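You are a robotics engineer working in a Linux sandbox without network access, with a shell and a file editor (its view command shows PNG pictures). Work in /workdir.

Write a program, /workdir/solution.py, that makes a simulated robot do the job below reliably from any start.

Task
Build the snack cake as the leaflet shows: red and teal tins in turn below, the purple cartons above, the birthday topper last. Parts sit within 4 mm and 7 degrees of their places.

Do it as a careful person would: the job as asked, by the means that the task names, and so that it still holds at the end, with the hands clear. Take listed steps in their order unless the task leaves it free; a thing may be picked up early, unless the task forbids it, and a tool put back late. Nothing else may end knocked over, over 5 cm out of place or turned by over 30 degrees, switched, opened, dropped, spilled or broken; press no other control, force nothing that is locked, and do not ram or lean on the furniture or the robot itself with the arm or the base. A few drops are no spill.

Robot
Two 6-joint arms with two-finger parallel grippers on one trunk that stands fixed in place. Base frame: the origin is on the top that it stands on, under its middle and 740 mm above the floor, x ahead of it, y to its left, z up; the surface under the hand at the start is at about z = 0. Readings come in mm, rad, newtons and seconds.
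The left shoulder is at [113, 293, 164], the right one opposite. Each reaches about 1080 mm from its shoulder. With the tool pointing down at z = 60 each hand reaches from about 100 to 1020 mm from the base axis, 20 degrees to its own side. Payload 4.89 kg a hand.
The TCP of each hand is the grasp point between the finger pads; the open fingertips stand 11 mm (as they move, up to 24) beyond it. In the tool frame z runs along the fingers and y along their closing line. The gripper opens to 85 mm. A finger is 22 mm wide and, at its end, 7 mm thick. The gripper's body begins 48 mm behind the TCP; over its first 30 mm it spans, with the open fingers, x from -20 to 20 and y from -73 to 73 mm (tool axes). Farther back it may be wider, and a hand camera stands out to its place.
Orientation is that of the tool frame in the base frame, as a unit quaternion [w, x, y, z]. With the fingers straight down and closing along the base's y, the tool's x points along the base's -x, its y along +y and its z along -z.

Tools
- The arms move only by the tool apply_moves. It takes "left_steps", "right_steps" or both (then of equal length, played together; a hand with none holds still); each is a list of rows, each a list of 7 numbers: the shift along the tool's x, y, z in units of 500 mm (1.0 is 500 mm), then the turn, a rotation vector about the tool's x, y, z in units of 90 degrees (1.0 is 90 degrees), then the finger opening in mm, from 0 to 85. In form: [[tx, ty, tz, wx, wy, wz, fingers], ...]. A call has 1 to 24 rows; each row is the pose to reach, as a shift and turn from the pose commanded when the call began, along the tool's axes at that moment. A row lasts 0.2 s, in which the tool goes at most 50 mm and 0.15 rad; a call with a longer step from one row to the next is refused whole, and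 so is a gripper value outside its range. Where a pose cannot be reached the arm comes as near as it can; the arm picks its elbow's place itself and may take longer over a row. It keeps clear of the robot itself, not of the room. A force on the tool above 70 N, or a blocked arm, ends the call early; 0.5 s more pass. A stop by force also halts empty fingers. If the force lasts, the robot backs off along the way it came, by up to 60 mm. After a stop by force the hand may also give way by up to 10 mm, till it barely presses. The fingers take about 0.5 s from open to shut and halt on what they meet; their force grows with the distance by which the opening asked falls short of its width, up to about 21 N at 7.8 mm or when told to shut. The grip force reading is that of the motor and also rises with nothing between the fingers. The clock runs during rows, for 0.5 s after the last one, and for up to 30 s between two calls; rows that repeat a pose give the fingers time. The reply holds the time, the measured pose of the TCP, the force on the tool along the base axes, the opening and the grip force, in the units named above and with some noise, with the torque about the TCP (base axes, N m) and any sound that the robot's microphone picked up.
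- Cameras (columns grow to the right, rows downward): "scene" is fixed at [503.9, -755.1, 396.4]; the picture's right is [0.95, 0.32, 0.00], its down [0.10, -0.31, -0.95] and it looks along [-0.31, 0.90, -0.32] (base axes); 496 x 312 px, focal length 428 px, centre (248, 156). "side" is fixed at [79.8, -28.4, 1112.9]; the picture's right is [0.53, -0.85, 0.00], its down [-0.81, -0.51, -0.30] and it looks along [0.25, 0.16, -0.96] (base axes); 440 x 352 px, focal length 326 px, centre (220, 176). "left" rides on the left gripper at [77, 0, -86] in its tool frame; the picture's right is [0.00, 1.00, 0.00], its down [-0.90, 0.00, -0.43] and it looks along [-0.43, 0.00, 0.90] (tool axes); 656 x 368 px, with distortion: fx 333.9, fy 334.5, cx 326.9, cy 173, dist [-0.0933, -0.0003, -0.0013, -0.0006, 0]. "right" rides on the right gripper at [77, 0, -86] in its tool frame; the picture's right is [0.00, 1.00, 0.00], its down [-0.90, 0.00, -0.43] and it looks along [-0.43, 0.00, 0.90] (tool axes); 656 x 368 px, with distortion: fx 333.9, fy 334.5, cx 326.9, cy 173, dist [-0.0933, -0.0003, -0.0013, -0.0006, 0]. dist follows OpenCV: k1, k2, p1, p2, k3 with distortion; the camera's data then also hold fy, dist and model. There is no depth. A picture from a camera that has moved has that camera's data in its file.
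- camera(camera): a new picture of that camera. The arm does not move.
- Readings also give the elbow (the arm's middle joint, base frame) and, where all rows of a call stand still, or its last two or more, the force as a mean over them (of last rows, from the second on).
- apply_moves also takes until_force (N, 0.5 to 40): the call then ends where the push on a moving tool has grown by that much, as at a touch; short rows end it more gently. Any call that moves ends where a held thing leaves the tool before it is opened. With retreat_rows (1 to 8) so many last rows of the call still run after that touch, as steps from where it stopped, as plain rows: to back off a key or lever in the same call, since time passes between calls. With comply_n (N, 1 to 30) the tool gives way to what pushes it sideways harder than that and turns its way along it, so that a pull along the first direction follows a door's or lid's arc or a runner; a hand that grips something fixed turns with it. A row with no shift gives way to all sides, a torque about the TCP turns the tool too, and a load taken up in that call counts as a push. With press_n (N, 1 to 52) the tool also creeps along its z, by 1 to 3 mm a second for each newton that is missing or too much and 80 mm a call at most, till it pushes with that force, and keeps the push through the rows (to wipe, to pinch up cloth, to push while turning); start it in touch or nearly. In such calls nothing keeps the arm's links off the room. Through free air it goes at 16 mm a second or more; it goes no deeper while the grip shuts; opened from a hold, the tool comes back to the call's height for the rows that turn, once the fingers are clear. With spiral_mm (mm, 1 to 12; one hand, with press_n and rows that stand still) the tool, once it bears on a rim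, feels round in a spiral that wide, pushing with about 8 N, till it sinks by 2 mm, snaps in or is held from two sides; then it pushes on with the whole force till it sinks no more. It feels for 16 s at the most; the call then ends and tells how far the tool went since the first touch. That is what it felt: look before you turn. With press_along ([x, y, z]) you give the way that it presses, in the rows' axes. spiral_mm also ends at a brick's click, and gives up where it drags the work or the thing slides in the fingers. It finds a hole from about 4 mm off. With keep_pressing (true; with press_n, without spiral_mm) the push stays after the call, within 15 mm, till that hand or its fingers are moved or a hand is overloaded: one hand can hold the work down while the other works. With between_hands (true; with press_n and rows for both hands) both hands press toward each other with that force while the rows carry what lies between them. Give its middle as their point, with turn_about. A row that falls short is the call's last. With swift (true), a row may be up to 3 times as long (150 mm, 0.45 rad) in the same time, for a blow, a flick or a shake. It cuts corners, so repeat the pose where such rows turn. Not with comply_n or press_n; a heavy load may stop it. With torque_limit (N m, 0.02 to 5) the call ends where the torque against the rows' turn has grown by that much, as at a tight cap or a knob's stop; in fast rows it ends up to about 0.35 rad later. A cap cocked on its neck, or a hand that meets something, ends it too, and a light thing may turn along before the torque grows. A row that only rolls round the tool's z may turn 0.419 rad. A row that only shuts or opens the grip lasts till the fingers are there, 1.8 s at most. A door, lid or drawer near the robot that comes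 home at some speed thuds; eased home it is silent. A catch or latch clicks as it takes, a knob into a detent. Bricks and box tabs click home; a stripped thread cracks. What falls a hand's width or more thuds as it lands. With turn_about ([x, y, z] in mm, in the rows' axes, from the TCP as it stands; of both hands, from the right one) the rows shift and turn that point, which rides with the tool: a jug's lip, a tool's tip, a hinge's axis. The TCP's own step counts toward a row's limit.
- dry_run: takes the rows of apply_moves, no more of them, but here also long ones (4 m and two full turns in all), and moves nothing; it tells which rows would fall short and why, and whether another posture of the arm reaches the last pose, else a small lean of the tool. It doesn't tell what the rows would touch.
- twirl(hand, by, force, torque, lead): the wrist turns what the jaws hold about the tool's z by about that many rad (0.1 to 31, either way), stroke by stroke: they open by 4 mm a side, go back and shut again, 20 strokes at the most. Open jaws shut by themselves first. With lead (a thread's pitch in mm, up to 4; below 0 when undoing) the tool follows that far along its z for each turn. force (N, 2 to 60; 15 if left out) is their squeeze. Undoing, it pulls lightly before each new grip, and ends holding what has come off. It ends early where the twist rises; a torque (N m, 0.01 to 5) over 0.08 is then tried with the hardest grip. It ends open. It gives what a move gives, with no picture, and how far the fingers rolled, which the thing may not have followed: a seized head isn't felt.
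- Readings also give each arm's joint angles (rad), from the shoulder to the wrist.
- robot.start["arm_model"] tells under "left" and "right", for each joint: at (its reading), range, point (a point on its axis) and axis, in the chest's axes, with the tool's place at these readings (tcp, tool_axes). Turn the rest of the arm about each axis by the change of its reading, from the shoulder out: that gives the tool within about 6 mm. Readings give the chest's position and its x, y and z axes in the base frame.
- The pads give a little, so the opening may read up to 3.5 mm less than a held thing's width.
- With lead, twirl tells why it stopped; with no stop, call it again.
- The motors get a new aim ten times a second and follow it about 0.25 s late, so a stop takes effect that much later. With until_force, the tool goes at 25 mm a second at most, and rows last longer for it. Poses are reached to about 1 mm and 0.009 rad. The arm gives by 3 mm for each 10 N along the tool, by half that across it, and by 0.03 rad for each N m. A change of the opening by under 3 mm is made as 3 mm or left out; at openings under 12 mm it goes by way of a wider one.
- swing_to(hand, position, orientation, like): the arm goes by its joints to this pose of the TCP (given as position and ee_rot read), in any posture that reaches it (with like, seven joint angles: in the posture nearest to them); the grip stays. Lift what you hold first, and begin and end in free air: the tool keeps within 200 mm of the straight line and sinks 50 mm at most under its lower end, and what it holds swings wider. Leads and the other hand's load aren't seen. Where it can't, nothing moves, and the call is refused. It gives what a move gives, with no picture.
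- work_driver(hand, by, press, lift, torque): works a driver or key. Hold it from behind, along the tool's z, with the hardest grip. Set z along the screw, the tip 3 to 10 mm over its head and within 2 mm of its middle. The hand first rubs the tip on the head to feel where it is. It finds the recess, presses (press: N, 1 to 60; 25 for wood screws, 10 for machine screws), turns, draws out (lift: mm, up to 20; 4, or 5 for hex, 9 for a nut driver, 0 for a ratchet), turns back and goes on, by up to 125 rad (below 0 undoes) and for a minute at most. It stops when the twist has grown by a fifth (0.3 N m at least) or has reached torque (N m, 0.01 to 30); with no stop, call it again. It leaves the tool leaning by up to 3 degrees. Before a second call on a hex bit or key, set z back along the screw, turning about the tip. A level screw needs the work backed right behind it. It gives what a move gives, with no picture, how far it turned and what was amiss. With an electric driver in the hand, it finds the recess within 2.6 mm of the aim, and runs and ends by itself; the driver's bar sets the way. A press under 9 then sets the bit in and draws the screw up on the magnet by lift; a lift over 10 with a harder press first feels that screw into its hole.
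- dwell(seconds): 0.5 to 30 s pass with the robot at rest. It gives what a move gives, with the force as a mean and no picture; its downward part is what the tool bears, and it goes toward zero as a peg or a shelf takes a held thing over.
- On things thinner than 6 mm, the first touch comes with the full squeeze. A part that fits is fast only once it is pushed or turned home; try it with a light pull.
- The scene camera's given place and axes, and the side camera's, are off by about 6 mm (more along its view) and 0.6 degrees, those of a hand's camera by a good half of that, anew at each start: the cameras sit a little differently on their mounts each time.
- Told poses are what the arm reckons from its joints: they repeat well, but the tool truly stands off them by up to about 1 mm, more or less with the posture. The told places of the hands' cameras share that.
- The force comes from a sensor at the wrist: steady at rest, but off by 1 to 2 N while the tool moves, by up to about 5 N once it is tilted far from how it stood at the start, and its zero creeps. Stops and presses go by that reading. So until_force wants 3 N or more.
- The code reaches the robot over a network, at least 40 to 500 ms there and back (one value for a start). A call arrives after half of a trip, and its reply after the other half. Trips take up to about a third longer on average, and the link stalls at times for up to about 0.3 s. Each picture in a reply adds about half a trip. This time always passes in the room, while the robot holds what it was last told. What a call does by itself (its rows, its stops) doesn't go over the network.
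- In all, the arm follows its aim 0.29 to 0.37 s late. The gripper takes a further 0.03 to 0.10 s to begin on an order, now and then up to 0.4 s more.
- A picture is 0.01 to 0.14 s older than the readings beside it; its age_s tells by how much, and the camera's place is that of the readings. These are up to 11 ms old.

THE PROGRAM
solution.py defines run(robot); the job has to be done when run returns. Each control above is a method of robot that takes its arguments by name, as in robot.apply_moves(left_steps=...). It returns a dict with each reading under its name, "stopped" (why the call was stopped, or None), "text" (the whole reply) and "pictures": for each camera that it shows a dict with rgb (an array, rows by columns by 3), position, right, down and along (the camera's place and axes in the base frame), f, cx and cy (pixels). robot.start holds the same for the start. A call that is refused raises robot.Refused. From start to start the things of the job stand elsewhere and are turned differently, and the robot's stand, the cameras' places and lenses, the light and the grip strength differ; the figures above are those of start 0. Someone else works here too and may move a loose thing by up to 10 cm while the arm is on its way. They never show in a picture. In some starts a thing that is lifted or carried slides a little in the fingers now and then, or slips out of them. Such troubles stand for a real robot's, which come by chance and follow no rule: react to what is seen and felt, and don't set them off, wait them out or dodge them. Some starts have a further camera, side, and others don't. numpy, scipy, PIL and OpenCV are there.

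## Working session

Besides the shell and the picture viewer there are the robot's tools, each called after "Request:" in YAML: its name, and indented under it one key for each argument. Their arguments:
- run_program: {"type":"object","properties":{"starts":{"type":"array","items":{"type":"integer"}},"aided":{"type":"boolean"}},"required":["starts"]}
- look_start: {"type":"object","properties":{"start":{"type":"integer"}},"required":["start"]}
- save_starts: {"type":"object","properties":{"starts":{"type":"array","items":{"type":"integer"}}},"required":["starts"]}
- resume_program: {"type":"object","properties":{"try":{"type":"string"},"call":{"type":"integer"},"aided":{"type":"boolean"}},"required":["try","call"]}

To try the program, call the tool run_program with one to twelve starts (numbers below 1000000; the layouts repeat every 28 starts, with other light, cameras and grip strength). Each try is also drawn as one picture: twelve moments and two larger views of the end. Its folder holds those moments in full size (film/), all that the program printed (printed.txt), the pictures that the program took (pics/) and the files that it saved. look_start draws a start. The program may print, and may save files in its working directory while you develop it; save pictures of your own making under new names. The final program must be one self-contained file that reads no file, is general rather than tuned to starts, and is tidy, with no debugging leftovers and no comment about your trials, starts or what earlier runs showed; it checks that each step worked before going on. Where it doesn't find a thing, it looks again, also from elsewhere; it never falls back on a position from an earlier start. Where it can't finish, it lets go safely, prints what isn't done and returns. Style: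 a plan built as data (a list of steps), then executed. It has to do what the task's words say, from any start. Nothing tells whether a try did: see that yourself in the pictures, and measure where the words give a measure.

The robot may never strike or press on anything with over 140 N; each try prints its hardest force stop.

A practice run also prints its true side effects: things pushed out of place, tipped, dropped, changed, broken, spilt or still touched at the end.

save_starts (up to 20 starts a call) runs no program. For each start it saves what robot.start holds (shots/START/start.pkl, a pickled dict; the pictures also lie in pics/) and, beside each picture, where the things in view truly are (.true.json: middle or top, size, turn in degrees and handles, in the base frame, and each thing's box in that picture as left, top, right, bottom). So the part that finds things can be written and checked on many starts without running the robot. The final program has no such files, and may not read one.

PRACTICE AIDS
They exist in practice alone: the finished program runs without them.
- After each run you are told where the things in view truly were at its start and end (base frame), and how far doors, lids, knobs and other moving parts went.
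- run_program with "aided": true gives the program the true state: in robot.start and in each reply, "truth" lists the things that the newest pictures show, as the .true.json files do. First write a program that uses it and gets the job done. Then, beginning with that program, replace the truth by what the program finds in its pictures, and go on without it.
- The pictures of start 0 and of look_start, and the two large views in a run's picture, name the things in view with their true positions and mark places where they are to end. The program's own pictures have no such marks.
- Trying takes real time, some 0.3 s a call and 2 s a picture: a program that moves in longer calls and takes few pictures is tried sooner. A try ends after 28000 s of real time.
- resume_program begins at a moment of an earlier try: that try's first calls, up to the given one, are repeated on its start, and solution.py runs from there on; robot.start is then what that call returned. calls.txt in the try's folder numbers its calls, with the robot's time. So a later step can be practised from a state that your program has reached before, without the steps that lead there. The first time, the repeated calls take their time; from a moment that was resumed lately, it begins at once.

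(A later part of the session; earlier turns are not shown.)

```bash
cd /workdir && ls . src dev runs && wc -l src/*.py dev/*.py && cat build.sh && cat src/00_head.py src/10_maths.py src/20_parts.py src/30_body.py
```

```text
.:
__pycache__
build.sh
dev
pics
runs
shots
solution.py
src
start0

dev:
a.png
b.png
explib.py
geo0.pkl
geo0.py
kin0.py
lay.py
lay0.png
lay1.png
load.py
ortho.py
scene0.png
side0.png
t2.py
t_cam.py
t_fit.py
t_plan.py
t_self.py
util.py
why.py
x_aid.py
x_mast.py
x_sq.py

runs:
003_start1
004_start1
005_start1
006_start1
007_start9
008_start9
009_start1
010_start1
011_start1

src:
00_head.py
10_maths.py
20_parts.py
30_body.py
40_vision.py
50_arm.py
60_grips.py
70_cell.py
80_plan.py
90_build.py
   12 src/00_head.py
   57 src/10_maths.py
  129 src/20_parts.py
  112 src/30_body.py
  248 src/40_vision.py
  274 src/50_arm.py
   65 src/60_grips.py
   93 src/70_cell.py
   27 src/80_plan.py
  142 src/90_build.py
   33 dev/explib.py
  118 dev/geo0.py
   25 dev/kin0.py
   21 dev/lay.py
   33 dev/load.py
   28 dev/ortho.py
   17 dev/t2.py
   11 dev/t_cam.py
   19 dev/t_fit.py
   66 dev/t_plan.py
   22 dev/t_self.py
   20 dev/util.py
   12 dev/why.py
   38 dev/x_aid.py
   22 dev/x_mast.py
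   18 dev/x_sq.py
 1662 total
#!/bin/bash
# usage: build.sh [extra dev file]; joins src/*.py (and the extra file) into solution.py
cd /workdir
python - "$@" <<'P'
import glob,sys
parts=[open(f).read().strip('\n') for f in sorted(glob.glob('src/[0-9]*.py'))+sys.argv[1:]]
open('solution.py','w').write('\n\n\n'.join(parts)+'\n')
P
python -m py_compile solution.py && wc -l solution.py
"""Builds the snack cake that the leaflet shows."""
import copy
import heapq
import itertools
import math
from dataclasses import dataclass, field

import cv2
import numpy as np
from numpy.linalg import norm
from scipy import ndimage
from scipy.spatial.transform import Rotation
# ---------------------------------------------------------------- poses

UP = np.array([0.0, 0.0, 1.0])


def spin(axis, degrees):
    return Rotation.from_euler(axis, degrees, degrees=True).as_matrix()


def pose(at=(0, 0, 0), turn=None):
    """A 4 x 4 pose from a place (mm) and a rotation matrix."""
    T = np.eye(4)
    T[:3, 3] = at
    if turn is not None:
        T[:3, :3] = turn
    return T


def inverse(T):
    return pose(-T[:3, :3].T @ T[:3, 3], T[:3, :3].T)


def carried(T, points):
    return points @ T[:3, :3].T + T[:3, 3]


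def shifted(T, by):
    return pose(T[:3, 3] + by, T[:3, :3])


def nudged(T, delta):
    """T shifted by delta[:3] and turned about its own origin by delta[3:]."""
    return pose(T[:3, 3] + delta[:3], Rotation.from_rotvec(delta[3:]).as_matrix() @ T[:3, :3])


def change(A, B):
    """The nudge that takes pose A to pose B."""
    return np.r_[B[:3, 3] - A[:3, 3], Rotation.from_matrix(B[:3, :3] @ A[:3, :3].T).as_rotvec()]


def between(A, B, step=8.0):
    """Poses along the straight way from A to B, both included."""
    delta = change(A, B)
    count = int(max(norm(delta[:3]), 150 * norm(delta[3:])) / step) + 1
    return [nudged(A, delta * k / count) for k in range(count + 1)]


def heading(T):
    return math.degrees(math.atan2(T[1, 0], T[0, 0]))


def lean(T):
    return math.degrees(math.acos(np.clip(T[2, 2], -1, 1)))


def wrapped(angle, period=360.0):
    return (angle + period / 2) % period - period / 2
# ---------------------------------------------------------------- shapes of the things

@dataclass
class Solid:
    """A box, or a cylinder along its own z; with a bore it is an open socket."""
    round: bool
    half: np.ndarray
    frame: np.ndarray
    paint: tuple = ("dark", "dark")
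    bore: np.ndarray = None

    def moved(self, T):
        return Solid(self.round, self.half, T @ self.frame, self.paint, self.bore)

    def distance(self, points):
        """Signed distance of points from the filled solid."""
        p = np.abs((points - self.frame[:3, 3]) @ self.frame[:3, :3])
        if self.round:
            d = np.stack([np.hypot(p[:, 0], p[:, 1]) - self.half[0], p[:, 2] - self.half[2]], 1)
        else:
            d = p - self.half
        return norm(np.maximum(d, 0), axis=1) + np.minimum(d.max(1), 0)

    def skin(self, step=12.0):
        """Points on the outline of the solid."""
        x, y, z = (np.linspace(-h, h, int(2 * h / step) + 2) for h in self.half)
        if self.round:
            angles = np.linspace(0, 2 * np.pi, int(6.3 * self.half[0] / step) + 4, endpoint=False)
            ring = self.half[0] * np.c_[np.cos(angles), np.sin(angles)]
        else:
            ring = [(a, b) for a in x for b in y if abs(a) == x[-1] or abs(b) == y[-1]]
        return carried(self.frame, np.array([(a, b, c) for a, b in ring for c in z]))


def box(width, depth, z0, z1, paint="dark", at=None, bore=None, is_round=False):
    frame = (pose() if at is None else at) @ pose((0, 0, (z0 + z1) / 2))
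    paint = (paint, paint) if isinstance(paint, str) else paint
    bore = None if bore is None else np.array([*bore, z1 - z0]) / 2
    return Solid(is_round, np.array([width, depth, z1 - z0]) / 2, frame, paint, bore)


def drum(diameter, z0, z1, paint="dark", at=None, bore=None):
    return box(diameter, diameter, z0, z1, paint, at, bore and (bore, bore), True)


def around(radius, angle, z=0.0):
    return pose(turn=spin("z", angle)) @ pose((radius, 0, z))


@dataclass(eq=False)
class Kind:
    """A sort of thing. Its frame lies in the middle of its foot, z up.

    looks: its coloured solids; hull: the solids that hands keep clear of;
    period: the turn about z after which it looks the same (0: any);
    holds: (turn of the closing line from y, width, height of the pads' middle);
    rests: the poses, besides upright, in which it can lie on the table;
    tilt: the hand's lean about its closing line that shows the held thing best;
    faced: it has a front that should keep facing the same way.
    """
    name: str
    looks: list
    hull: list
    period: float
    holds: tuple = ()
    rests: tuple = ()
    tilt: float = 0.0
    faced: bool = False

    @property
    def height(self):
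        return max(s.skin()[:, 2].max() for s in self.hull)


def on_side(axis, degrees, half_width, half_length):
    return pose((0, 0, half_width), spin(axis, degrees)) @ pose((0, 0, -half_length))


def tin(colour):
    looks = [drum(41.4, 0, 10, "white"), drum(41.4, 10, 76.5, colour),
             drum(41.4, 76.5, 82.7, "white"), drum(41.7, 82.7, 89, colour)]
    return Kind(colour + " tin", looks, [drum(42, 0, 89)], 0, ((0, 42, 75),),
                (on_side("y", 90, 21, 44.5),))


DISC = ("gold", "pink")
TIN_ANGLES, CARTON_ANGLES = range(0, 360, 60), range(0, 360, 90)
TOPPER_DISC = pose((0, 0, 72), spin("x", 90))
SHEET = pose(turn=spin("y", 27)) @ pose((2, 0, 0))

BOARD = Kind(
    "board",
    [drum(199.6, 0, 16, DISC), box(39, 39, 16, 38.3, "white", bore=(31.4, 31.4))]
    + [drum(49.4, 16, 28.3, "white", around(68, a), 43.3) for a in TIN_ANGLES],
    [drum(200, 0, 16), drum(186, 16, 28), box(39, 39, 16, 38)], 180)
PILLAR = Kind(
    "pillar", [box(30, 30, 0, 91, "white"), box(15.8, 15.8, 91, 101, "wood")],
    [box(30, 30, 0, 91), box(16, 16, 91, 104)], 90, ((0, 30, 76),),
    (on_side("y", 90, 15, 52),))
RED_TIN, TEAL_TIN = tin("red"), tin("teal")
MIDDLE_TIER = Kind(
    "middle tier",
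    [drum(144, 0, 6, DISC), box(26, 26, 6, 70, "white"), box(15.8, 15.8, 70, 80, "wood")]
    + [box(27.1, 43.3, 6, 16.1, "white", around(50, a), (21.3, 37.1)) for a in CARTON_ANGLES],
    [drum(144, 0, 6), box(26, 26, 6, 70), box(16, 16, 70, 83)]
    + [box(27, 43, 6, 16, at=around(50, a)) for a in CARTON_ANGLES], 90, ((0, 26, 52),))
CARTON = Kind(
    "carton", [box(35.7, 19.6, 0, 62, "purple")], [box(36, 20, 0, 62)], 180,
    ((0, 20, 48), (90, 36, 48)), (on_side("y", 90, 18, 31), on_side("x", 90, 10, 31)))
TOP_TIER = Kind(
    "top tier", [drum(92, 0, 6, DISC), box(26, 26, 6, 21, "white"), drum(19.8, 21, 44.3, "pink")],
    [drum(92, 0, 6), box(26, 26, 6, 21), drum(20, 21, 44)], 90, ((0, 26, 27),))
TOPPER = Kind(
    "topper", [drum(63.8, -2.3, 2.3, "yellow", TOPPER_DISC), drum(5, 0, 41, "wood")],
    [drum(64, -2.5, 2.5, at=TOPPER_DISC), drum(5, 0, 41)], 180, ((0, 5, 84),),
    tilt=-30, faced=True)
HOLDER = Kind("holder", [box(60, 50, 0, 30, "wood")], [box(60, 50, 0, 30)], 180)
LEAFLET = Kind(
    "leaflet", [box(2, 420, 0, 297, "white", SHEET)],
    [box(6, 424, 0, 299, at=SHEET), box(120, 424, 0, 140, at=pose((135, 0, 0)))], 360)


@dataclass(eq=False)
class Thing:
    kind: Kind
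    pose: np.ndarray

    def solids(self, which):
        return [s.moved(self.pose) for s in getattr(self.kind, which)]
# ---------------------------------------------------------------- the robot's body

UPPER_ARM, FOREARM, WRIST_OFFSET, WRIST_LINK, HAND_LENGTH = 425.0, 392.0, 134.0, 100.0, 242.0
TOOL_DOWN = np.diag([-1.0, 1.0, -1.0])
CAMERA = pose((76.8, 0, -87.1), spin("y", -25.486) @ spin("z", 90))
WIDE_OPEN, PAD_LENGTH = 85.0, 37.5
LINK_RADII = np.array([60, 52, 57, 42, 42, 42, 42])
LINK_BEADS = (7, 12, 4, 14, 5, 5, 6)
MAST = drum(46, 40, 700, at=pose((0, 0, 90), spin("y", -15)))
MAST_FOOT = [drum(100, 0, 47), drum(84, 47, 80), box(182, 52, 78, 100, at=pose((-26, 0, 0))),
             drum(46, 0, 40, at=pose((0, 0, 90), spin("y", -15)))]


def fingertip(gap):
    """How far the fingertips stand beyond the TCP at this opening."""
    return min(24.0, math.sqrt(57.15 ** 2 - (gap / 2 - 4.9) ** 2) - 32.0)


def hand_beads(gap):
    """Spheres (x, y, z, radius; tool frame) that cover the hand."""
    tip, inner = fingertip(gap), gap / 2
    knuckle, elbow = np.array([inner + 26, tip - 47]), np.array([57 + gap / 10, -62 - gap / 3.5])
    finger = [(x, inner + y, tip - z, 0) for x in (-11, -4, 4, 11)
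              for y, z in ((0, 0), (7, 0), (13, 7), (0, 12), (13, 20), (0, 25), (14, 33))]
    for x in (-7, 7):
        finger += [(x, inner + 8, tip - 43, 7), (x, inner + 17, tip - 45, 7)]
        finger += [(x, *(knuckle + (elbow - knuckle) * k / 4), 8) for k in range(5)]
        finger += [(1.7 * x, (inner + 21) / 2, (tip - 125) / 2, 8)]
    body = [(0, y, z, 21) for y in (-22, 0, 22) for z in (-68, -88)]
    body += [(0, 0, -122, 42), (80, 0, -98, 22), (55, 0, -112, 12), (-43, 0, -94, 18),
             (-43, 0, -110, 18)]
    return np.array(finger + [(x, -y, z, r) for x, y, z, r in finger] + body, float)


def finger_solids(gap):
    """The fingers as they stand in the hand camera's way (tool frame)."""
    tip, solids = fingertip(gap), []
    for side in (-1, 1):
        solids += [box(24, 14, tip - 40, tip + 1, at=pose((0, side * (gap / 2 + 6.5), 0))),
                   box(40, 44, tip - 80, tip - 37, at=pose((0, side * (gap / 2 + 15), 0)))]
    return solids


def rod_distance(points, a, b):
    """Distance of points (n, m, 3) from the segments a-b (n, 3)."""
    p, d = points - a[:, None], (b - a)[:, None]
    t = np.clip((p * d).sum(2) / (d * d).sum(2), 0, 1)
    return norm(p - t[..., None] * d, axis=2)


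class Linkage:
    """Kinematics of one arm; the left one is the mirror image of the right one."""

    def __init__(self, model, chest):
        self.shoulder = np.array(model["point"][0]) + chest
        self.mirror = np.array([1.0, model["axis"][0][2], 1.0])
        self.limits = np.delete(np.array(model["range"]), 2, 0) + (0.04, -0.04)
        at = pose((*self.shoulder[:2], 0))
        self.foot = [drum(152, 0, 30, at=at), drum(132, 0, 235, at=at)]
        self.berth = drum(440, 100, 700, at=at)

    def joints(self, poses):
        """Joint angles (n, 6) for tool poses; rows of nan where there are none."""
        T = np.asarray(poses).reshape(-1, 4, 4)
        R = T[:, :3, :3] * self.mirror * self.mirror[:, None]
        wrist = (T[:, :3, 3] - self.shoulder) * self.mirror - HAND_LENGTH * R[:, :, 2]
        with np.errstate(invalid="ignore"):
            radial = np.sqrt(wrist[:, 0] ** 2 + wrist[:, 1] ** 2 - WRIST_OFFSET ** 2)
            pan = np.arctan2(wrist[:, 1], wrist[:, 0]) - np.arctan2(WRIST_OFFSET, radial)
            c, s, R = np.cos(pan)[:, None], np.sin(pan)[:, None], R @ TOOL_DOWN
            x, y, z = c * R[:, 0] + s * R[:, 1], c * R[:, 1] - s * R[:, 0], R[:, 2]
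            pitch, roll = np.arctan2(x[:, 2], z[:, 2]), np.arcsin(-y[:, 2])
            out = radial - WRIST_LINK * np.cos(pitch)
            up = wrist[:, 2] + WRIST_LINK * np.sin(pitch)
            bend = np.arccos((out ** 2 + up ** 2 - UPPER_ARM ** 2 - FOREARM ** 2)
                             / (2 * UPPER_ARM * FOREARM))
            lift = np.arctan2(out, up) - np.arctan2(FOREARM * np.sin(bend),
                                                    UPPER_ARM + FOREARM * np.cos(bend))
        q = np.c_[pan, lift, bend, lift + bend - pitch, np.pi / 2 - roll,
                  -np.arctan2(y[:, 0], y[:, 1])]
        fine = ((q > self.limits[:, 0]) & (q < self.limits[:, 1])).all(1)
        q[~(fine & (bend > 0.3) & (abs(roll) < 1.15) & (radial > 50))] = np.nan
        return q

    def layout(self, q):
        """Tool poses (n, 4, 4) and the ends of the links (n, 7, 2, 3) for joint angles."""
        pan, lift, bend, wrist1, wrist2, wrist3 = np.atleast_2d(q).T[:, :, None]
        pitch = lift + bend - wrist1
        out = np.c_[np.cos(pan), np.sin(pan), 0 * pan]
        side = np.cross(UP, out)
        R = Rotation.from_euler("z", pan) * Rotation.from_euler(
            "YXZ", np.c_[pitch, np.pi / 2 - wrist2, -wrist3])
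        R = R.as_matrix() @ TOOL_DOWN
        elbow = UPPER_ARM * (np.sin(lift) * out + np.cos(lift) * UP)
        wrist = elbow + FOREARM * (np.sin(lift + bend) * out + np.cos(lift + bend) * UP)
        ahead, knee = np.cos(pitch) * out - np.sin(pitch) * UP, wrist + WRIST_OFFSET * side
        hub, along = knee + WRIST_LINK * ahead, R[:, :, 2]
        links = [(38 * side, 158 * side), (138 * side, elbow + 138 * side),
                 (elbow + 27 * side, elbow + 147 * side), (elbow + 7 * side, wrist + 7 * side),
                 (wrist - 13 * side, wrist + 127 * side), (knee - 10 * ahead, knee + 110 * ahead),
                 (hub - 30 * along, hub + 100 * along)]
        T = np.tile(np.eye(4), (len(R), 1, 1))
        T[:, :3, :3] = R * self.mirror * self.mirror[:, None]
        T[:, :3, 3] = (hub + HAND_LENGTH * along) * self.mirror + self.shoulder
        return T, np.array(links).transpose(2, 0, 1, 3) * self.mirror + self.shoulder


def link_beads(links):
    """Centres (n, m, 3), radii and link numbers of spheres that cover the links."""
    link = np.repeat(np.arange(len(LINK_BEADS)), LINK_BEADS)
    t = np.concatenate([np.linspace(0, 1, n) for n in LINK_BEADS])[:, None]
    return links[:, link, 0] * (1 - t) + links[:, link, 1] * t, LINK_RADII[link], link
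```

```bash
cd /workdir && cat src/40_vision.py
```

```text
# ---------------------------------------------------------------- pictures

PAINTS = {"table": (1.04, 1, 0.9), "dark": (1, 1, 1), "white": (1, 1, 1), "gold": (1.25, 1, 0.45),
          "pink": (1.5, 1, 1.15), "red": (1.9, 0.5, 0.5), "teal": (0.4, 1.1, 1.15),
          "purple": (1.1, 0.7, 1.7), "wood": (1.2, 1, 0.78), "yellow": (1.25, 1, 0.2)}
PAINT_NAMES = list(PAINTS)
CHANNELS = np.array([[1, -1, 0], [0.5, 0.5, -1], [0.3, 0.4, 0.3]], np.float32)
CHROMA = np.array(list(PAINTS.values())) @ CHANNELS[:2].T


def span(start, rays, is_round, half):
    """Where rays enter and leave the endless prism of a solid's cross-section."""
    if is_round:
        a, b = (rays[:, :2] ** 2).sum(1), rays[:, :2] @ start[:2]
        root = np.sqrt(b * b - a * (start[:2] @ start[:2] - half[0] ** 2))
        return (-b - root) / a, (root - b) / a
    near, far = (-half[:2] - start[:2]) / rays[:, :2], (half[:2] - start[:2]) / rays[:, :2]
    return np.minimum(near, far).max(1), np.maximum(near, far).min(1)


def cast(eye, rays, solids):
    """For each unit ray: the distance to what it meets, its paint and whether that is a top."""
    depth = np.full(len(rays), np.inf)
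    paint, top = np.zeros(len(rays), int), np.zeros(len(rays), bool)
    for solid in solids:
        to, size = solid.frame[:3, 3] - eye, norm(solid.half)
        near = np.flatnonzero(rays @ to > math.sqrt(max(to @ to - size ** 2, 0)) - 1e-6)
        if not len(near):
            continue
        start, d = -to @ solid.frame[:3, :3], rays[near] @ solid.frame[:3, :3]
        with np.errstate(all="ignore"):
            enter, leave = span(start, d, solid.round, solid.half)
            ends = (solid.half[2] * np.array([[-1], [1]]) - start[2]) / d[:, 2]
            on_end, hit = ends.min(0) > enter, np.maximum(enter, ends.min(0))
            if solid.bore is not None:
                a, b = span(start, d, solid.round, solid.bore)
                hollow = (hit > a) & (hit < b)
                hit, on_end = np.where(hollow, b, hit), on_end & ~hollow
            met = (hit < np.minimum(leave, ends.max(0))) & (hit < depth[near]) & (hit > 0)
        near, on_end = near[met], on_end[met]
        depth[near], top[near] = hit[met], on_end & (solid.frame[2, 2] > 0.9)
        paint[near] = np.where(on_end, *(PAINT_NAMES.index(p) for p in solid.paint))
    return depth, paint, top


def edge_points(solid, eye, step):
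    """Points on a solid's edges and outline as seen from eye, and the edges' directions."""
    def spread(half):
        count = int(2 * half / step) + 1
        return (np.arange(count) + 0.5) / count * 2 - 1

    rows = []
    for half in (solid.half, solid.bore)[:1 if solid.bore is None else 2]:
        if solid.round:
            angle = np.pi * spread(np.pi * half[0])
            c, s, o = np.cos(angle), np.sin(angle), 0 * angle
            rows += [np.c_[c * half[0], s * half[0], o + z, -s, c, o] for z in (-half[2], half[2])]
            continue
        for axis, u, v in itertools.product(range(3), (-1, 1), (-1, 1)):
            w = spread(half[axis] - 0.5)[:, None] * (1 - 0.5 / half[axis])
            along = np.eye(3)[axis]
            rows.append(np.c_[(w * along + np.roll((0, u, v), axis)) * half, along + 0 * w])
    x, y, _ = carried(inverse(solid.frame), eye)
    radius, off_axis = solid.half[0], math.hypot(x, y)
    for side in (-1, 1) if solid.round and off_axis > 1.05 * radius else ():
        angle = math.atan2(y, x) + side * math.acos(radius / off_axis)
        rows.append([(radius * math.cos(angle), radius * math.sin(angle), z, 0, 0, 1)
                     for z in spread(solid.half[2]) * solid.half[2]])
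    rows = np.vstack(rows)
    return carried(solid.frame, rows[:, :3]), rows[:, 3:] @ solid.frame[:3, :3].T


@dataclass(eq=False)
class Camera:
    """What is learnt about a hand camera: how it sits on its mount and its colour cast."""
    mount: np.ndarray = field(default_factory=pose)
    gain: np.ndarray = field(default_factory=lambda: np.ones(3))

    def balance(self, views):
        """Sets the gain by the table, which fills most of the pictures."""
        rgb = np.vstack([v.rgb[::4, ::4][v.free[::4, ::4] > 0] for v in views]) + 1.0
        table = np.median(rgb / rgb[:, 1:2], 0)
        self.gain = np.array(PAINTS["table"]) / table


class View:
    """A hand camera's picture; free marks where the robot does not stand in the way."""

    def __init__(self, picture, camera, gap, beads):
        axes = np.array([picture["right"], picture["down"], picture["along"]]).T
        self.told = pose(picture["position"], Rotation.from_matrix(axes).as_matrix())
        self.tool = self.told @ inverse(CAMERA)
        self.camera, self.rgb, self.dist = camera, picture["rgb"], picture["dist"]
        self.focal = np.array([picture["f"], picture["fy"]])
        self.centre = np.array([picture["cx"], picture["cy"]]) - 0.5
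        self.free = np.zeros(self.rgb.shape[:2], np.uint8)
        self.free[3:-3, 3:-3] = 1
        for solid in finger_solids(gap):
            corners = self.pixels(solid.moved(self.tool).skin(), wide=True)
            cv2.fillConvexPoly(self.free, cv2.convexHull(corners.astype(np.int32)), 0)
        for middle, bead in zip(self.pixels(beads[:, :3], wide=True), beads):
            depth = (bead[:3] - self.eye) @ self.pose[:3, 2]
            if depth > bead[3] and abs(middle).max() < 900:
                cv2.circle(self.free, middle.astype(int), int(self.focal[0] * bead[3] / depth), 0, -1)

    @property
    def pose(self):
        return self.told @ self.camera.mount

    @property
    def eye(self):
        return self.pose[:3, 3]

    def imagined(self, tool):
        """The view that the same camera would have from another tool pose."""
        view = copy.copy(self)
        view.told = tool @ CAMERA
        return view

    def channels(self):
        """Two colour differences and the brightness of each pixel."""
        return cv2.transform(self.rgb.astype(np.float32), CHANNELS * self.camera.gain)

    def pixels(self, points, wide=False):
        """Where points show; those far outside are set off the picture unless wide."""
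        p = carried(inverse(self.pose), points)
        x, y = (p[..., :2] / np.maximum(p[..., 2:], 1)).T
        k1, k2, p1, p2, _ = self.dist
        r = np.minimum(x * x + y * y, 2.5)
        grow = 1 + k1 * r + k2 * r * r
        flat = np.stack([x * grow + 2 * p1 * x * y + p2 * (r + 2 * x * x),
                         y * grow + 2 * p2 * x * y + p1 * (r + 2 * y * y)]).T
        if not wide:
            flat[(r.T >= 2.5) | (p[..., 2] < 20)] = -9
        return np.clip(flat, -9, 9) * self.focal + self.centre

    def lookup(self, image, pixels):
        """Values of an image at the nearest pixels; outside, those of its border."""
        column = np.clip(pixels[..., 0] + 0.5, 0, image.shape[1] - 1).astype(int)
        return image[np.clip(pixels[..., 1] + 0.5, 0, image.shape[0] - 1).astype(int), column]

    def edges(self, thing, scene):
        """A thing's visible edges: points, shifts across them of a pixel, colour steps there."""
        eye, own = self.eye, thing.solids("looks")
        step = 4 * norm(own[-1].frame[:3, 3] - eye) / self.focal[0]
        points, along = map(np.vstack, zip(*(edge_points(s, eye, step) for s in own)))
        rays = points - eye
        far = norm(rays, axis=1, keepdims=True)
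        across = np.cross(rays / far, along)
        keep = (self.lookup(self.free, self.pixels(points)) > 0) & (norm(across, axis=1) > 0.2)
        points, rays, far, across = points[keep], rays[keep], far[keep], across[keep]
        across *= far / self.focal[0] / norm(across, axis=1, keepdims=True)
        fan = (rays + across * np.array([0, -2.5, -0.7, 0.7, 2.5])[:, None, None]) / far
        solids = own + [s for other in scene if other is not thing for s in other.solids("looks")]
        depth, paint, top = (a.reshape(5, -1) for a in cast(eye, fan.reshape(-1, 3), solids))
        chroma = CHROMA[paint]
        tint = np.c_[chroma[3] - chroma[2], 0 * far]
        faint = norm(tint, axis=1) < 0.2
        tint[faint] = np.outer(top[3] * 0.5 - top[2] * 0.5, (0, 0, 1))[faint]
        plain = (norm(chroma[[1, 4]] - chroma[[2, 3]], axis=2) < 0.15).all(0)
        keep = (depth[0] > far[:, 0] - 1) & plain & tint.any(1)
        return points[keep], across[keep], tint[keep]

    def profiles(self, points, across, tint, reach):
        """How strongly the picture shows each edge at half-pixel offsets within reach."""
        offsets = np.arange(-reach - 3, reach + 3.1, 0.5)
        at = self.pixels(points)
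        normal = self.pixels(points + across) - at
        along = normal[:, ::-1] * (-1, 1)
        spots = (at[:, None] + normal[:, None] * offsets[:, None]).astype(np.float32)
        image = self.channels()
        values = sum(cv2.remap(image, spots + (k * along[:, None]).astype(np.float32), None,
                               cv2.INTER_LINEAR, borderMode=cv2.BORDER_REPLICATE) for k in (-1, 0, 1))
        colour = np.einsum("nkc,nc->nk", values, tint / (tint ** 2).sum(1, keepdims=True))
        slope = ndimage.gaussian_filter1d(colour, 1.6, axis=1, order=1)
        return (8 * slope / (values[..., 2].mean(1, keepdims=True) + 15))[:, 6:-6]


# ---------------------------------------------------------------- fitting shapes to pictures

ON_TABLE = np.array([6, 6, 0.4, 0, 0, 0.2])
MOUNT_SLACK = np.array([3, 3, 3, 0.006, 0.006, 0.006])


def leverage(points, across, frame):
    """Pixels that edges move across themselves for a shift and turn along a frame's axes."""
    push = across / (across ** 2).sum(1, keepdims=True)
    return np.c_[push @ frame[:3, :3], np.cross(points - frame[:3, 3], push) @ frame[:3, :3]]


def peaks(profiles, reach):
    """Offset of the best edge in each profile, and whether there is a clear one."""
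    offsets = np.linspace(-reach, reach, profiles.shape[1])[1:-1]
    a, b, c = profiles[:, :-2], profiles[:, 1:-1], profiles[:, 2:]
    merit = ((b >= a) & (b >= c) & (b > 0.2)) * b * np.exp(-0.5 * (offsets / reach) ** 2)
    best = np.arange(len(merit)), merit.argmax(1)
    fine = 0.25 * (a - c)[best] / np.minimum((a - 2 * b + c)[best], -1e-6)
    return offsets[best[1]] + np.clip(fine, -0.5, 0.5), merit[best] > 0


def voted(profiles, rows, reach):
    """Among many trial moves, the one that lays the most edges on edges of the picture."""
    trials = np.random.default_rng(0).normal(size=(3000, rows.shape[1]))
    trials *= np.linspace(0, 1.3, len(trials))[:, None]
    few = slice(None, None, len(rows) // 400 + 1)
    merit = np.pad(ndimage.gaussian_filter1d(np.clip(profiles[few], 0, 0.6), 2.5), ((0, 0), (1, 1)))
    column = np.clip(2 * (trials @ rows[few].T + reach) + 1.5, 0, merit.shape[1] - 1).astype(int)
    return trials[merit[np.arange(len(merit)), column].mean(1).argmax()]


def fit(things, views, scene, slack=ON_TABLE, frame=None, reach=10, mount_slack=np.zeros(6)):
    """Moves each thing till its edges lie on those in the pictures.

    slack: how far it may be off along and about the axes of frame (default: upright, at the
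    thing). With mount_slack, the camera is set right too. Returns the share of the edge points
    that were found in place, and their number.
    """
    frames = [pose(t.pose[:3, 3]) if frame is None else frame for t in things]
    first, mount = [t.pose for t in things], views[0].camera.mount
    scale = np.r_[np.tile(slack, len(things)), mount_slack]
    move = np.zeros(len(scale))
    for search in (reach, 5, 3, 2):
        rows, profiles = [], []
        for (k, thing), view in itertools.product(enumerate(things), views):
            points, across, tint = view.edges(thing, scene)
            if len(points):
                block = np.zeros((len(points), len(scale)))
                block[:, 6 * k:6 * k + 6] = leverage(points, across, frames[k])
                block[:, -6:] = -leverage(points, across, view.pose)
                rows.append(block * scale)
                profiles.append(view.profiles(points, across, tint, search))
        if not rows:
            return 0.0, 0
        rows, profiles = np.vstack(rows), np.vstack(profiles)
        offsets, found = peaks(profiles, search)
        step = 0 * move
        if search > 5:
            step = voted(profiles, rows, search)
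        for _ in range(0 if search > 5 else 6):
            weight = found / (1 + ((offsets - rows @ step) / (0.25 * search)) ** 2)
            step = np.linalg.solve(rows.T * weight @ rows + np.eye(len(move)),
                                   rows.T @ (weight * offsets) - move)
        move += step
        moves = [nudged(pose(), delta) for delta in (move * scale).reshape(-1, 6)]
        for thing, start, at, by in zip(things, first, frames, moves):
            thing.pose = at @ by @ inverse(at) @ start
        views[0].camera.mount = mount @ moves[-1]
    return float(np.mean(found & (abs(offsets - rows @ step) < 1))), len(rows)
```

```bash
cd /workdir && cat src/50_arm.py src/60_grips.py
```

```text
# ---------------------------------------------------------------- moving the arms

REACH_AHEAD, HEADROOM = 680.0, 668.0
TRAVEL_ROOM, SNUG_ROOM = 14.0, 2.0
LINK_ROOM = np.array([1.0, 6, 12, 12, 12, 12, 12])
SELF_ROOM = 25.0
SQUEEZE = 8.0
JOINT_WEIGHTS = np.array([50, 40, 30, 20, 20, 8])
AIM_GRAIN = np.array([0.6, 0.6, 0.6, 0.005, 0.005, 0.005])


class Trouble(Exception):
    """Something did not go as it should; the message says what."""


def nearest(solids, centres, radii, cap=40.0):
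    """Distance, up to cap, of spheres (n, m, 3) with radii (m) from the nearest solid."""
    points, radii = centres.reshape(-1, 3), np.tile(radii, len(centres))
    gaps = np.full(len(points), cap)
    for solid in solids:
        extent = abs(solid.frame[:3, :3]) @ solid.half + cap
        near = np.flatnonzero(abs(points[:, 2] - solid.frame[2, 3]) < extent[2] + radii)
        near = near[(abs(points[near, :2] - solid.frame[:2, 3]) - extent[:2]).max(1) < radii[near]]
        gaps[near] = np.minimum(gaps[near], solid.distance(points[near]) - radii[near])
    return gaps.reshape(centres.shape[:2])


def stretch(start, goal):
    """Close-set postures on the joints' straight way from start to goal."""
    return np.linspace(start, goal, int(abs(goal - start) @ JOINT_WEIGHTS) + 2)


def rod(a, b, radius):
    x, y, z = b - a
    turn = Rotation.from_euler("ZY", (math.atan2(y, x), math.atan2(math.hypot(x, y), z)))
    return drum(2 * radius, -radius, norm(b - a) + radius, at=pose(a, turn.as_matrix()))


class Arm:
    """One arm with its hand and camera. While it carries load, grip is the load's pose in it."""

    def __init__(self, cell, side):
        self.cell, self.side = cell, side
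        self.linkage = Linkage(cell.reading["arm_model"][side], cell.reading["chest position"])
        self.camera, self.views = Camera(), []
        self.aim, self.opening = self.pose, WIDE_OPEN
        self.load = self.grip = None

    def read(self, name):
        return np.array(self.cell.reading[f"{self.side}_{name}"], float)

    @property
    def pose(self):
        turn = Rotation.from_quat(np.roll(self.read("ee_rot"), -1))
        return pose(self.read("position"), turn.as_matrix())

    @property
    def joints(self):
        return np.delete(self.read("joint angles"), 2)

    @property
    def gap(self):
        return float(np.clip(self.read("finger_gap"), 0, WIDE_OPEN))

    @property
    def other(self):
        return next(arm for arm in self.cell.arms if arm.side != self.side)

    @property
    def span(self):
        """The gap that the fingers have, or will have once they have done as asked."""
        return self.opening + SQUEEZE if self.load else self.opening

    def solids(self, q):
        tools, links = self.linkage.layout(q)
        return ([rod(*ends, radius) for ends, radius in zip(links[0], LINK_RADII)]
                + [box(170, 160, -150, 25, at=tools[0] @ pose((20, 0, 0)))])

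    def room(self, q, gap=None, cargo=None, ignore=None, alone=False):
        """For each posture: the room between the hand, with its cargo points, and the things.

        It is negative where the arm would come too near anything else, or can't get there.
        With alone, the other arm is taken to have made way.
        """
        result, real = np.full(len(q), -99.0), ~np.isnan(q).any(1)
        if not real.any():
            return result
        tools, links = self.linkage.layout(q[real])
        centres, radii, link = link_beads(links)
        hand = hand_beads(self.span if gap is None else gap)
        if cargo is not None:
            hand = np.vstack([hand, np.c_[cargo, np.zeros(len(cargo))]])
        placed = hand[:, :3] @ tools[:, :3, :3].transpose(0, 2, 1) + tools[:, None, :3, 3]
        centres, radii = np.hstack([centres, placed]), np.r_[radii, hand[:, 3]]
        link = np.r_[link, np.full(len(hand), 7)]
        things = [solid for thing in self.cell.things if thing not in (ignore, self.load)
                  for solid in thing.solids("hull")]
        gaps = np.minimum(nearest(things, centres, radii), centres[..., 2] - radii)
        spare = [gaps[:, link < 7] - LINK_ROOM[link[link < 7]],
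                 REACH_AHEAD - centres[..., 0] - radii, HEADROOM - centres[..., 2] - radii]
        other = self.other.linkage.foot + (
            [self.other.linkage.berth] if alone else self.other.solids(self.other.joints))
        for body, first in ((self.cell.fixtures + other, 1), (self.linkage.foot, 3)):
            spare.append(nearest(body, centres[:, link >= first], radii[link >= first]) - SELF_ROOM)
        for near, first in ((0, 4), (1, 4), (3, 7)):
            apart = rod_distance(centres[:, link >= first], links[:, near, 0], links[:, near, 1])
            spare.append(apart - radii[link >= first] - LINK_RADII[near] - SELF_ROOM)
        spare = np.hstack(spare).min(1)
        result[real] = np.where(spare < 0, spare, gaps[:, link == 7].min(1))
        return result

    def cargo(self):
        if self.load is None:
            return None
        return carried(self.grip, np.vstack([s.skin() for s in self.load.kind.hull]))

    def advance(self, start, goal):
        """The postures on the joints' straight way from start to goal, as far as it is free."""
        q = stretch(start, goal)
        room = self.room(q, cargo=self.cargo())
        escape = room[0] - 1 + np.arange(len(q)) if room[0] < 0 else np.inf
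        blocked = room < np.minimum(TRAVEL_ROOM, escape)
        blocked |= np.isnan(self.linkage.joints(self.linkage.layout(q)[0])).any(1)
        return q[:blocked.argmax()] if blocked.any() else q

    def joins(self, start, goal):
        way = self.advance(start, goal)
        return len(way) > 0 and np.allclose(way[-1], goal)

    def detour(self, starts, goals):
        """Postures that lead from one of starts to one of goals, by two growing random trees."""
        rng, trees = np.random.default_rng(0), ([[q] for q in starts], [[q] for q in goals])

        def grow(tree, target):
            path = min(tree, key=lambda p: abs(p[-1] - target) @ JOINT_WEIGHTS)
            way = self.advance(path[-1], target)
            if len(way) > 1:
                tree.append(path + [way[-1] if np.allclose(way[-1], target) else way[len(way) // 2]])
                return tree[-1]
            return path

        for k in range(300):
            target = starts[-1] + rng.random(6) * (goals[-1] - starts[-1]) + rng.normal(0, 0.4, 6)
            one = grow(trees[k % 2], target)
            two = grow(trees[1 - k % 2], one[-1])
            if np.allclose(one[-1], two[-1]):
                path = (one + two[-2::-1])[::-1 if k % 2 else 1]
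                for index in range(len(path) - 2, 0, -1):
                    if self.joins(path[index - 1], path[index + 1]):
                        del path[index]
                return path
        raise Trouble(f"the {self.side} arm has no free way")

    def exits(self, start):
        """Postures straight above or else behind a pose, from which the hand can travel."""
        for way, cargo in ((UP, None), (-start[:3, 2], self.cargo())):
            q = self.linkage.joints([shifted(start, far * way) for far in range(0, 330, 10)])
            room = self.room(q, cargo=cargo)
            passable = np.cumprod((room >= np.minimum(SNUG_ROOM, room[0] - 1 + np.arange(len(q))))
                                  & (room > -99)) > 0
            free = q[passable & (self.room(q, cargo=self.cargo()) >= TRAVEL_ROOM)]
            if len(free):
                return free
        return q[:1] if -99 < room[0] < 0 else q[:0]

    def free_pans(self):
        """The range through which the shoulder can turn without brushing a thing."""
        q = np.tile(self.joints, (120, 1))
        q[:, 0] = np.linspace(*self.linkage.limits[0], len(q))
        centres, radii, link = link_beads(self.linkage.layout(q)[1])
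        things = [solid for thing in self.cell.things for solid in thing.solids("hull")]
        shut = q[nearest(things, centres[:, link == 0], radii[link == 0]).min(1) < LINK_ROOM[0], 0]
        now = self.joints[0]
        return max(shut[shut < now - 0.06], default=-9), min(shut[shut > now + 0.06], default=9)

    def route(self, start, goal):
        """Legs between two poses: straight out, across by the joints, and straight in."""
        starts, goals = self.exits(start), self.exits(goal)
        if not (len(starts) and len(goals)):
            raise Trouble(f"the {self.side} arm can't reach")
        heights = [self.linkage.layout(q)[0][:, 2, 3] for q in (starts, goals)]
        for height in (0, max(heights[0][0], heights[1][0]), 220, 270, 320, 360):
            path = [q[abs(z - height).argmin()] for q, z in zip((starts, goals), heights)]
            if self.joins(*path):
                break
        else:
            path = self.detour(starts[::3], goals[::3])
        legs = [list(self.linkage.layout(stretch(a, b))[0]) for a, b in zip(path, path[1:])]
        return [between(start, legs[0][0]), *legs, between(legs[-1][-1], goal)]

    def play(self, poses, **options):
        """Runs one row for each pose; returns why the call was stopped, if it was."""
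        steps = [change(pose(), inverse(self.aim) @ T) for T in poses]
        rows = [[*map(float, np.r_[s[:3] / 500, s[3:] / (np.pi / 2)]), max(float(self.opening), 0.0)]
                for s in steps]
        self.cell.reading = self.cell.robot.apply_moves(**{self.side + "_steps": rows}, **options)
        stopped = self.cell.reading["stopped"]
        self.aim = self.pose if stopped or "press_n" in options else poses[-1]
        return stopped

    def follow(self, legs, pace=42.0, **options):
        """Goes along legs of close-set poses, coming to rest at the end of each."""
        rows, last = [], self.aim
        for leg in legs:
            if len(leg) < 2 or abs(change(leg[0], leg[-1]) * (1, 1, 1, 99, 99, 99)).max() < 0.01:
                continue
            for here, ahead in zip(leg, leg[1:]):
                step = change(last, ahead)
                if norm(step[:3]) > pace or norm(step[3:]) > 0.14:
                    rows, last = rows + [here], here
            rows, last = rows + [leg[-1]] * 3, leg[-1]
        for k in range(0, len(rows), 21):
            stopped = self.play(rows[k:k + 21], **options)
            if stopped:
                raise Trouble(f"the {self.side} arm was stopped: {stopped}")
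        off = change(self.pose, self.aim)
        self.aim = nudged(self.pose, np.clip(off, -AIM_GRAIN, AIM_GRAIN))
        if norm(off[:3]) > 8:
            raise Trouble(f"the {self.side} arm fell short")

    def go(self, goal):
        self.follow(self.route(self.aim, goal))

    def open_among(self, poses):
        room = self.room(self.linkage.joints(poses), cargo=self.cargo())
        return np.array(poses)[room >= TRAVEL_ROOM]

    def go_to_any(self, goals):
        """Goes to the first of the poses that is free and has a free way."""
        for goal in self.open_among(goals)[:4]:
            try:
                legs = self.route(self.aim, goal)
            except Trouble:
                continue
            return self.follow(legs)
        raise Trouble(f"the {self.side} arm has no free place to go")

    def make_way(self, poses):
        """Goes up and aside if it is near where the other arm will be at these tool poses."""
        busy = self.other.linkage.joints([*poses, self.other.aim])
        busy = busy[~np.isnan(busy).any(1)]
        busy = [*busy, *(busy + np.roll(busy, 1, 0)) / 2]
        solids = [solid for q in busy for solid in self.other.solids(q)]
        out = 90 * np.sign(self.linkage.shoulder[1])
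        goals = [pose((*self.linkage.shoulder[:2], 330)) @ around(radius, out * share)
                 @ pose(turn=TOOL_DOWN) for radius in (400, 500) for share in np.arange(-0.2, 1.1, 0.15)]
        q = np.vstack([self.joints, self.linkage.joints(goals)])
        centres, radii, _ = link_beads(self.linkage.layout(np.nan_to_num(q))[1])
        hand = np.array([T[:3, 3] for T in [self.aim] + goals])[:, None]
        apart = nearest(solids, np.hstack([centres, hand]), np.r_[radii, 100], 150).min(1)
        merit = apart - 30 * abs(q - q[0])[:, 0]
        if apart[0] < 120 and np.nanmax(merit[1:]) > merit[0]:
            self.go_to_any([goals[k] for k in np.argsort(-merit[1:])])

    def glide(self, goal, pace=25.0, **options):
        self.follow([between(self.aim, goal, min(8.0, pace / 2))], pace, **options)

    def fingers(self, opening):
        self.opening = opening
        self.play([self.aim] * 2)

    def look(self):
        """Takes a picture with this hand's camera."""
        beads = []
        for arm in self.cell.arms:
            centres, radii, _ = link_beads(arm.linkage.layout(arm.joints)[1])
            beads.append(np.c_[centres[0], radii + 8])
        hand = hand_beads(self.other.gap)
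        beads.append(np.c_[carried(self.other.pose, hand[:, :3]), hand[:, 3] + 8])
        picture = self.cell.robot.camera(camera=self.side)["pictures"][self.side]
        self.views.append(View(picture, self.camera, self.gap, np.vstack(beads)))
        if self.load:
            self.load.pose = self.views[-1].tool @ self.grip
        return self.views[-1]
# ---------------------------------------------------------------- choosing grips

SPARE_OPENING = 14.0


@dataclass
class Grasp:
    """A way to take a thing: tool is the tool's pose in the thing's frame."""
    cost: float
    arm: Arm
    thing: Thing
    tool: np.ndarray
    width: float
    seat: np.ndarray = None


def alike(kind):
    """The turns about its z that leave a kind looking the same."""
    return [pose(turn=spin("z", a)) for a in range(0, 360, int(kind.period) or 15)]


def holds(kind, tilt):
    """(cost, tool pose in the thing's frame, width) of the holds with this tilt, either way."""
    for (turn, width, height), lean_by, back in itertools.product(
            kind.holds, {tilt, -tilt}, (0, 5, 10)):
        tool = pose((0, 0, height), spin("z", turn) @ TOOL_DOWN @ spin("y", lean_by))
        tool = tool @ pose((0, 0, PAD_LENGTH / 2 - fingertip(width) - back))
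        yield (tilt + 3 * abs(lean_by - kind.tilt)) / 15 + back / 5, tool, width


def strain(arm, tools, width, thing, pans):
    """How awkward it is to stand at each tool pose and to work the fingers there."""
    tools = np.array(tools)
    q = arm.linkage.joints(tools)
    q[(q[:, 0] < pans[0]) | (q[:, 0] > pans[1])] = np.nan
    room = arm.room(q, width + SPARE_OPENING, alone=True)
    left = room >= SNUG_ROOM
    room[left] = np.minimum(room[left], arm.room(q[left], width, ignore=thing, alone=True))
    cost = 12 / np.maximum(room, 1) + (q[:, 5] / 2.2) ** 4 + (q[:, 2] - 1.8) ** 2
    cost += np.maximum(-tools[:, 1, 3] * np.sign(arm.linkage.shoulder[1]), 0) / 150
    return np.where(room >= SNUG_ROOM, cost, np.inf)


def grasps(arms, thing, seat):
    """The ways for one of the arms to take a thing and to set it on seat, the best first."""
    kind, found = thing.kind, []
    turns, pans = alike(kind), {arm: arm.free_pans() for arm in arms}
    swing = np.array([[abs(wrapped(heading(seat @ b) - heading(thing.pose @ a))) for b in turns]
                      for a in turns])
    swing = swing / 180 + 20 * kind.faced * (swing > 90)
    for tilt in range(0, 90, 15):
        for (cost, tool, width), arm in itertools.product(holds(kind, tilt), arms):
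            taking = strain(arm, [thing.pose @ t @ tool for t in turns], width, thing, pans[arm])
            if taking.min() == np.inf:
                continue
            setting = strain(arm, [seat @ t @ tool for t in turns], width, None, pans[arm])
            total = cost + taking[:, None] + setting + swing
            a, b = np.unravel_index(total.argmin(), total.shape)
            if total[a, b] < np.inf:
                found.append(Grasp(total[a, b], arm, thing, turns[a] @ tool, width,
                                   seat @ turns[b] @ inverse(turns[a])))
        found.sort(key=lambda grasp: grasp.cost)
        while found and found[0].cost < 3 + min(cost for cost, _, _ in holds(kind, tilt + 15)):
            yield found.pop(0)
    yield from found
```

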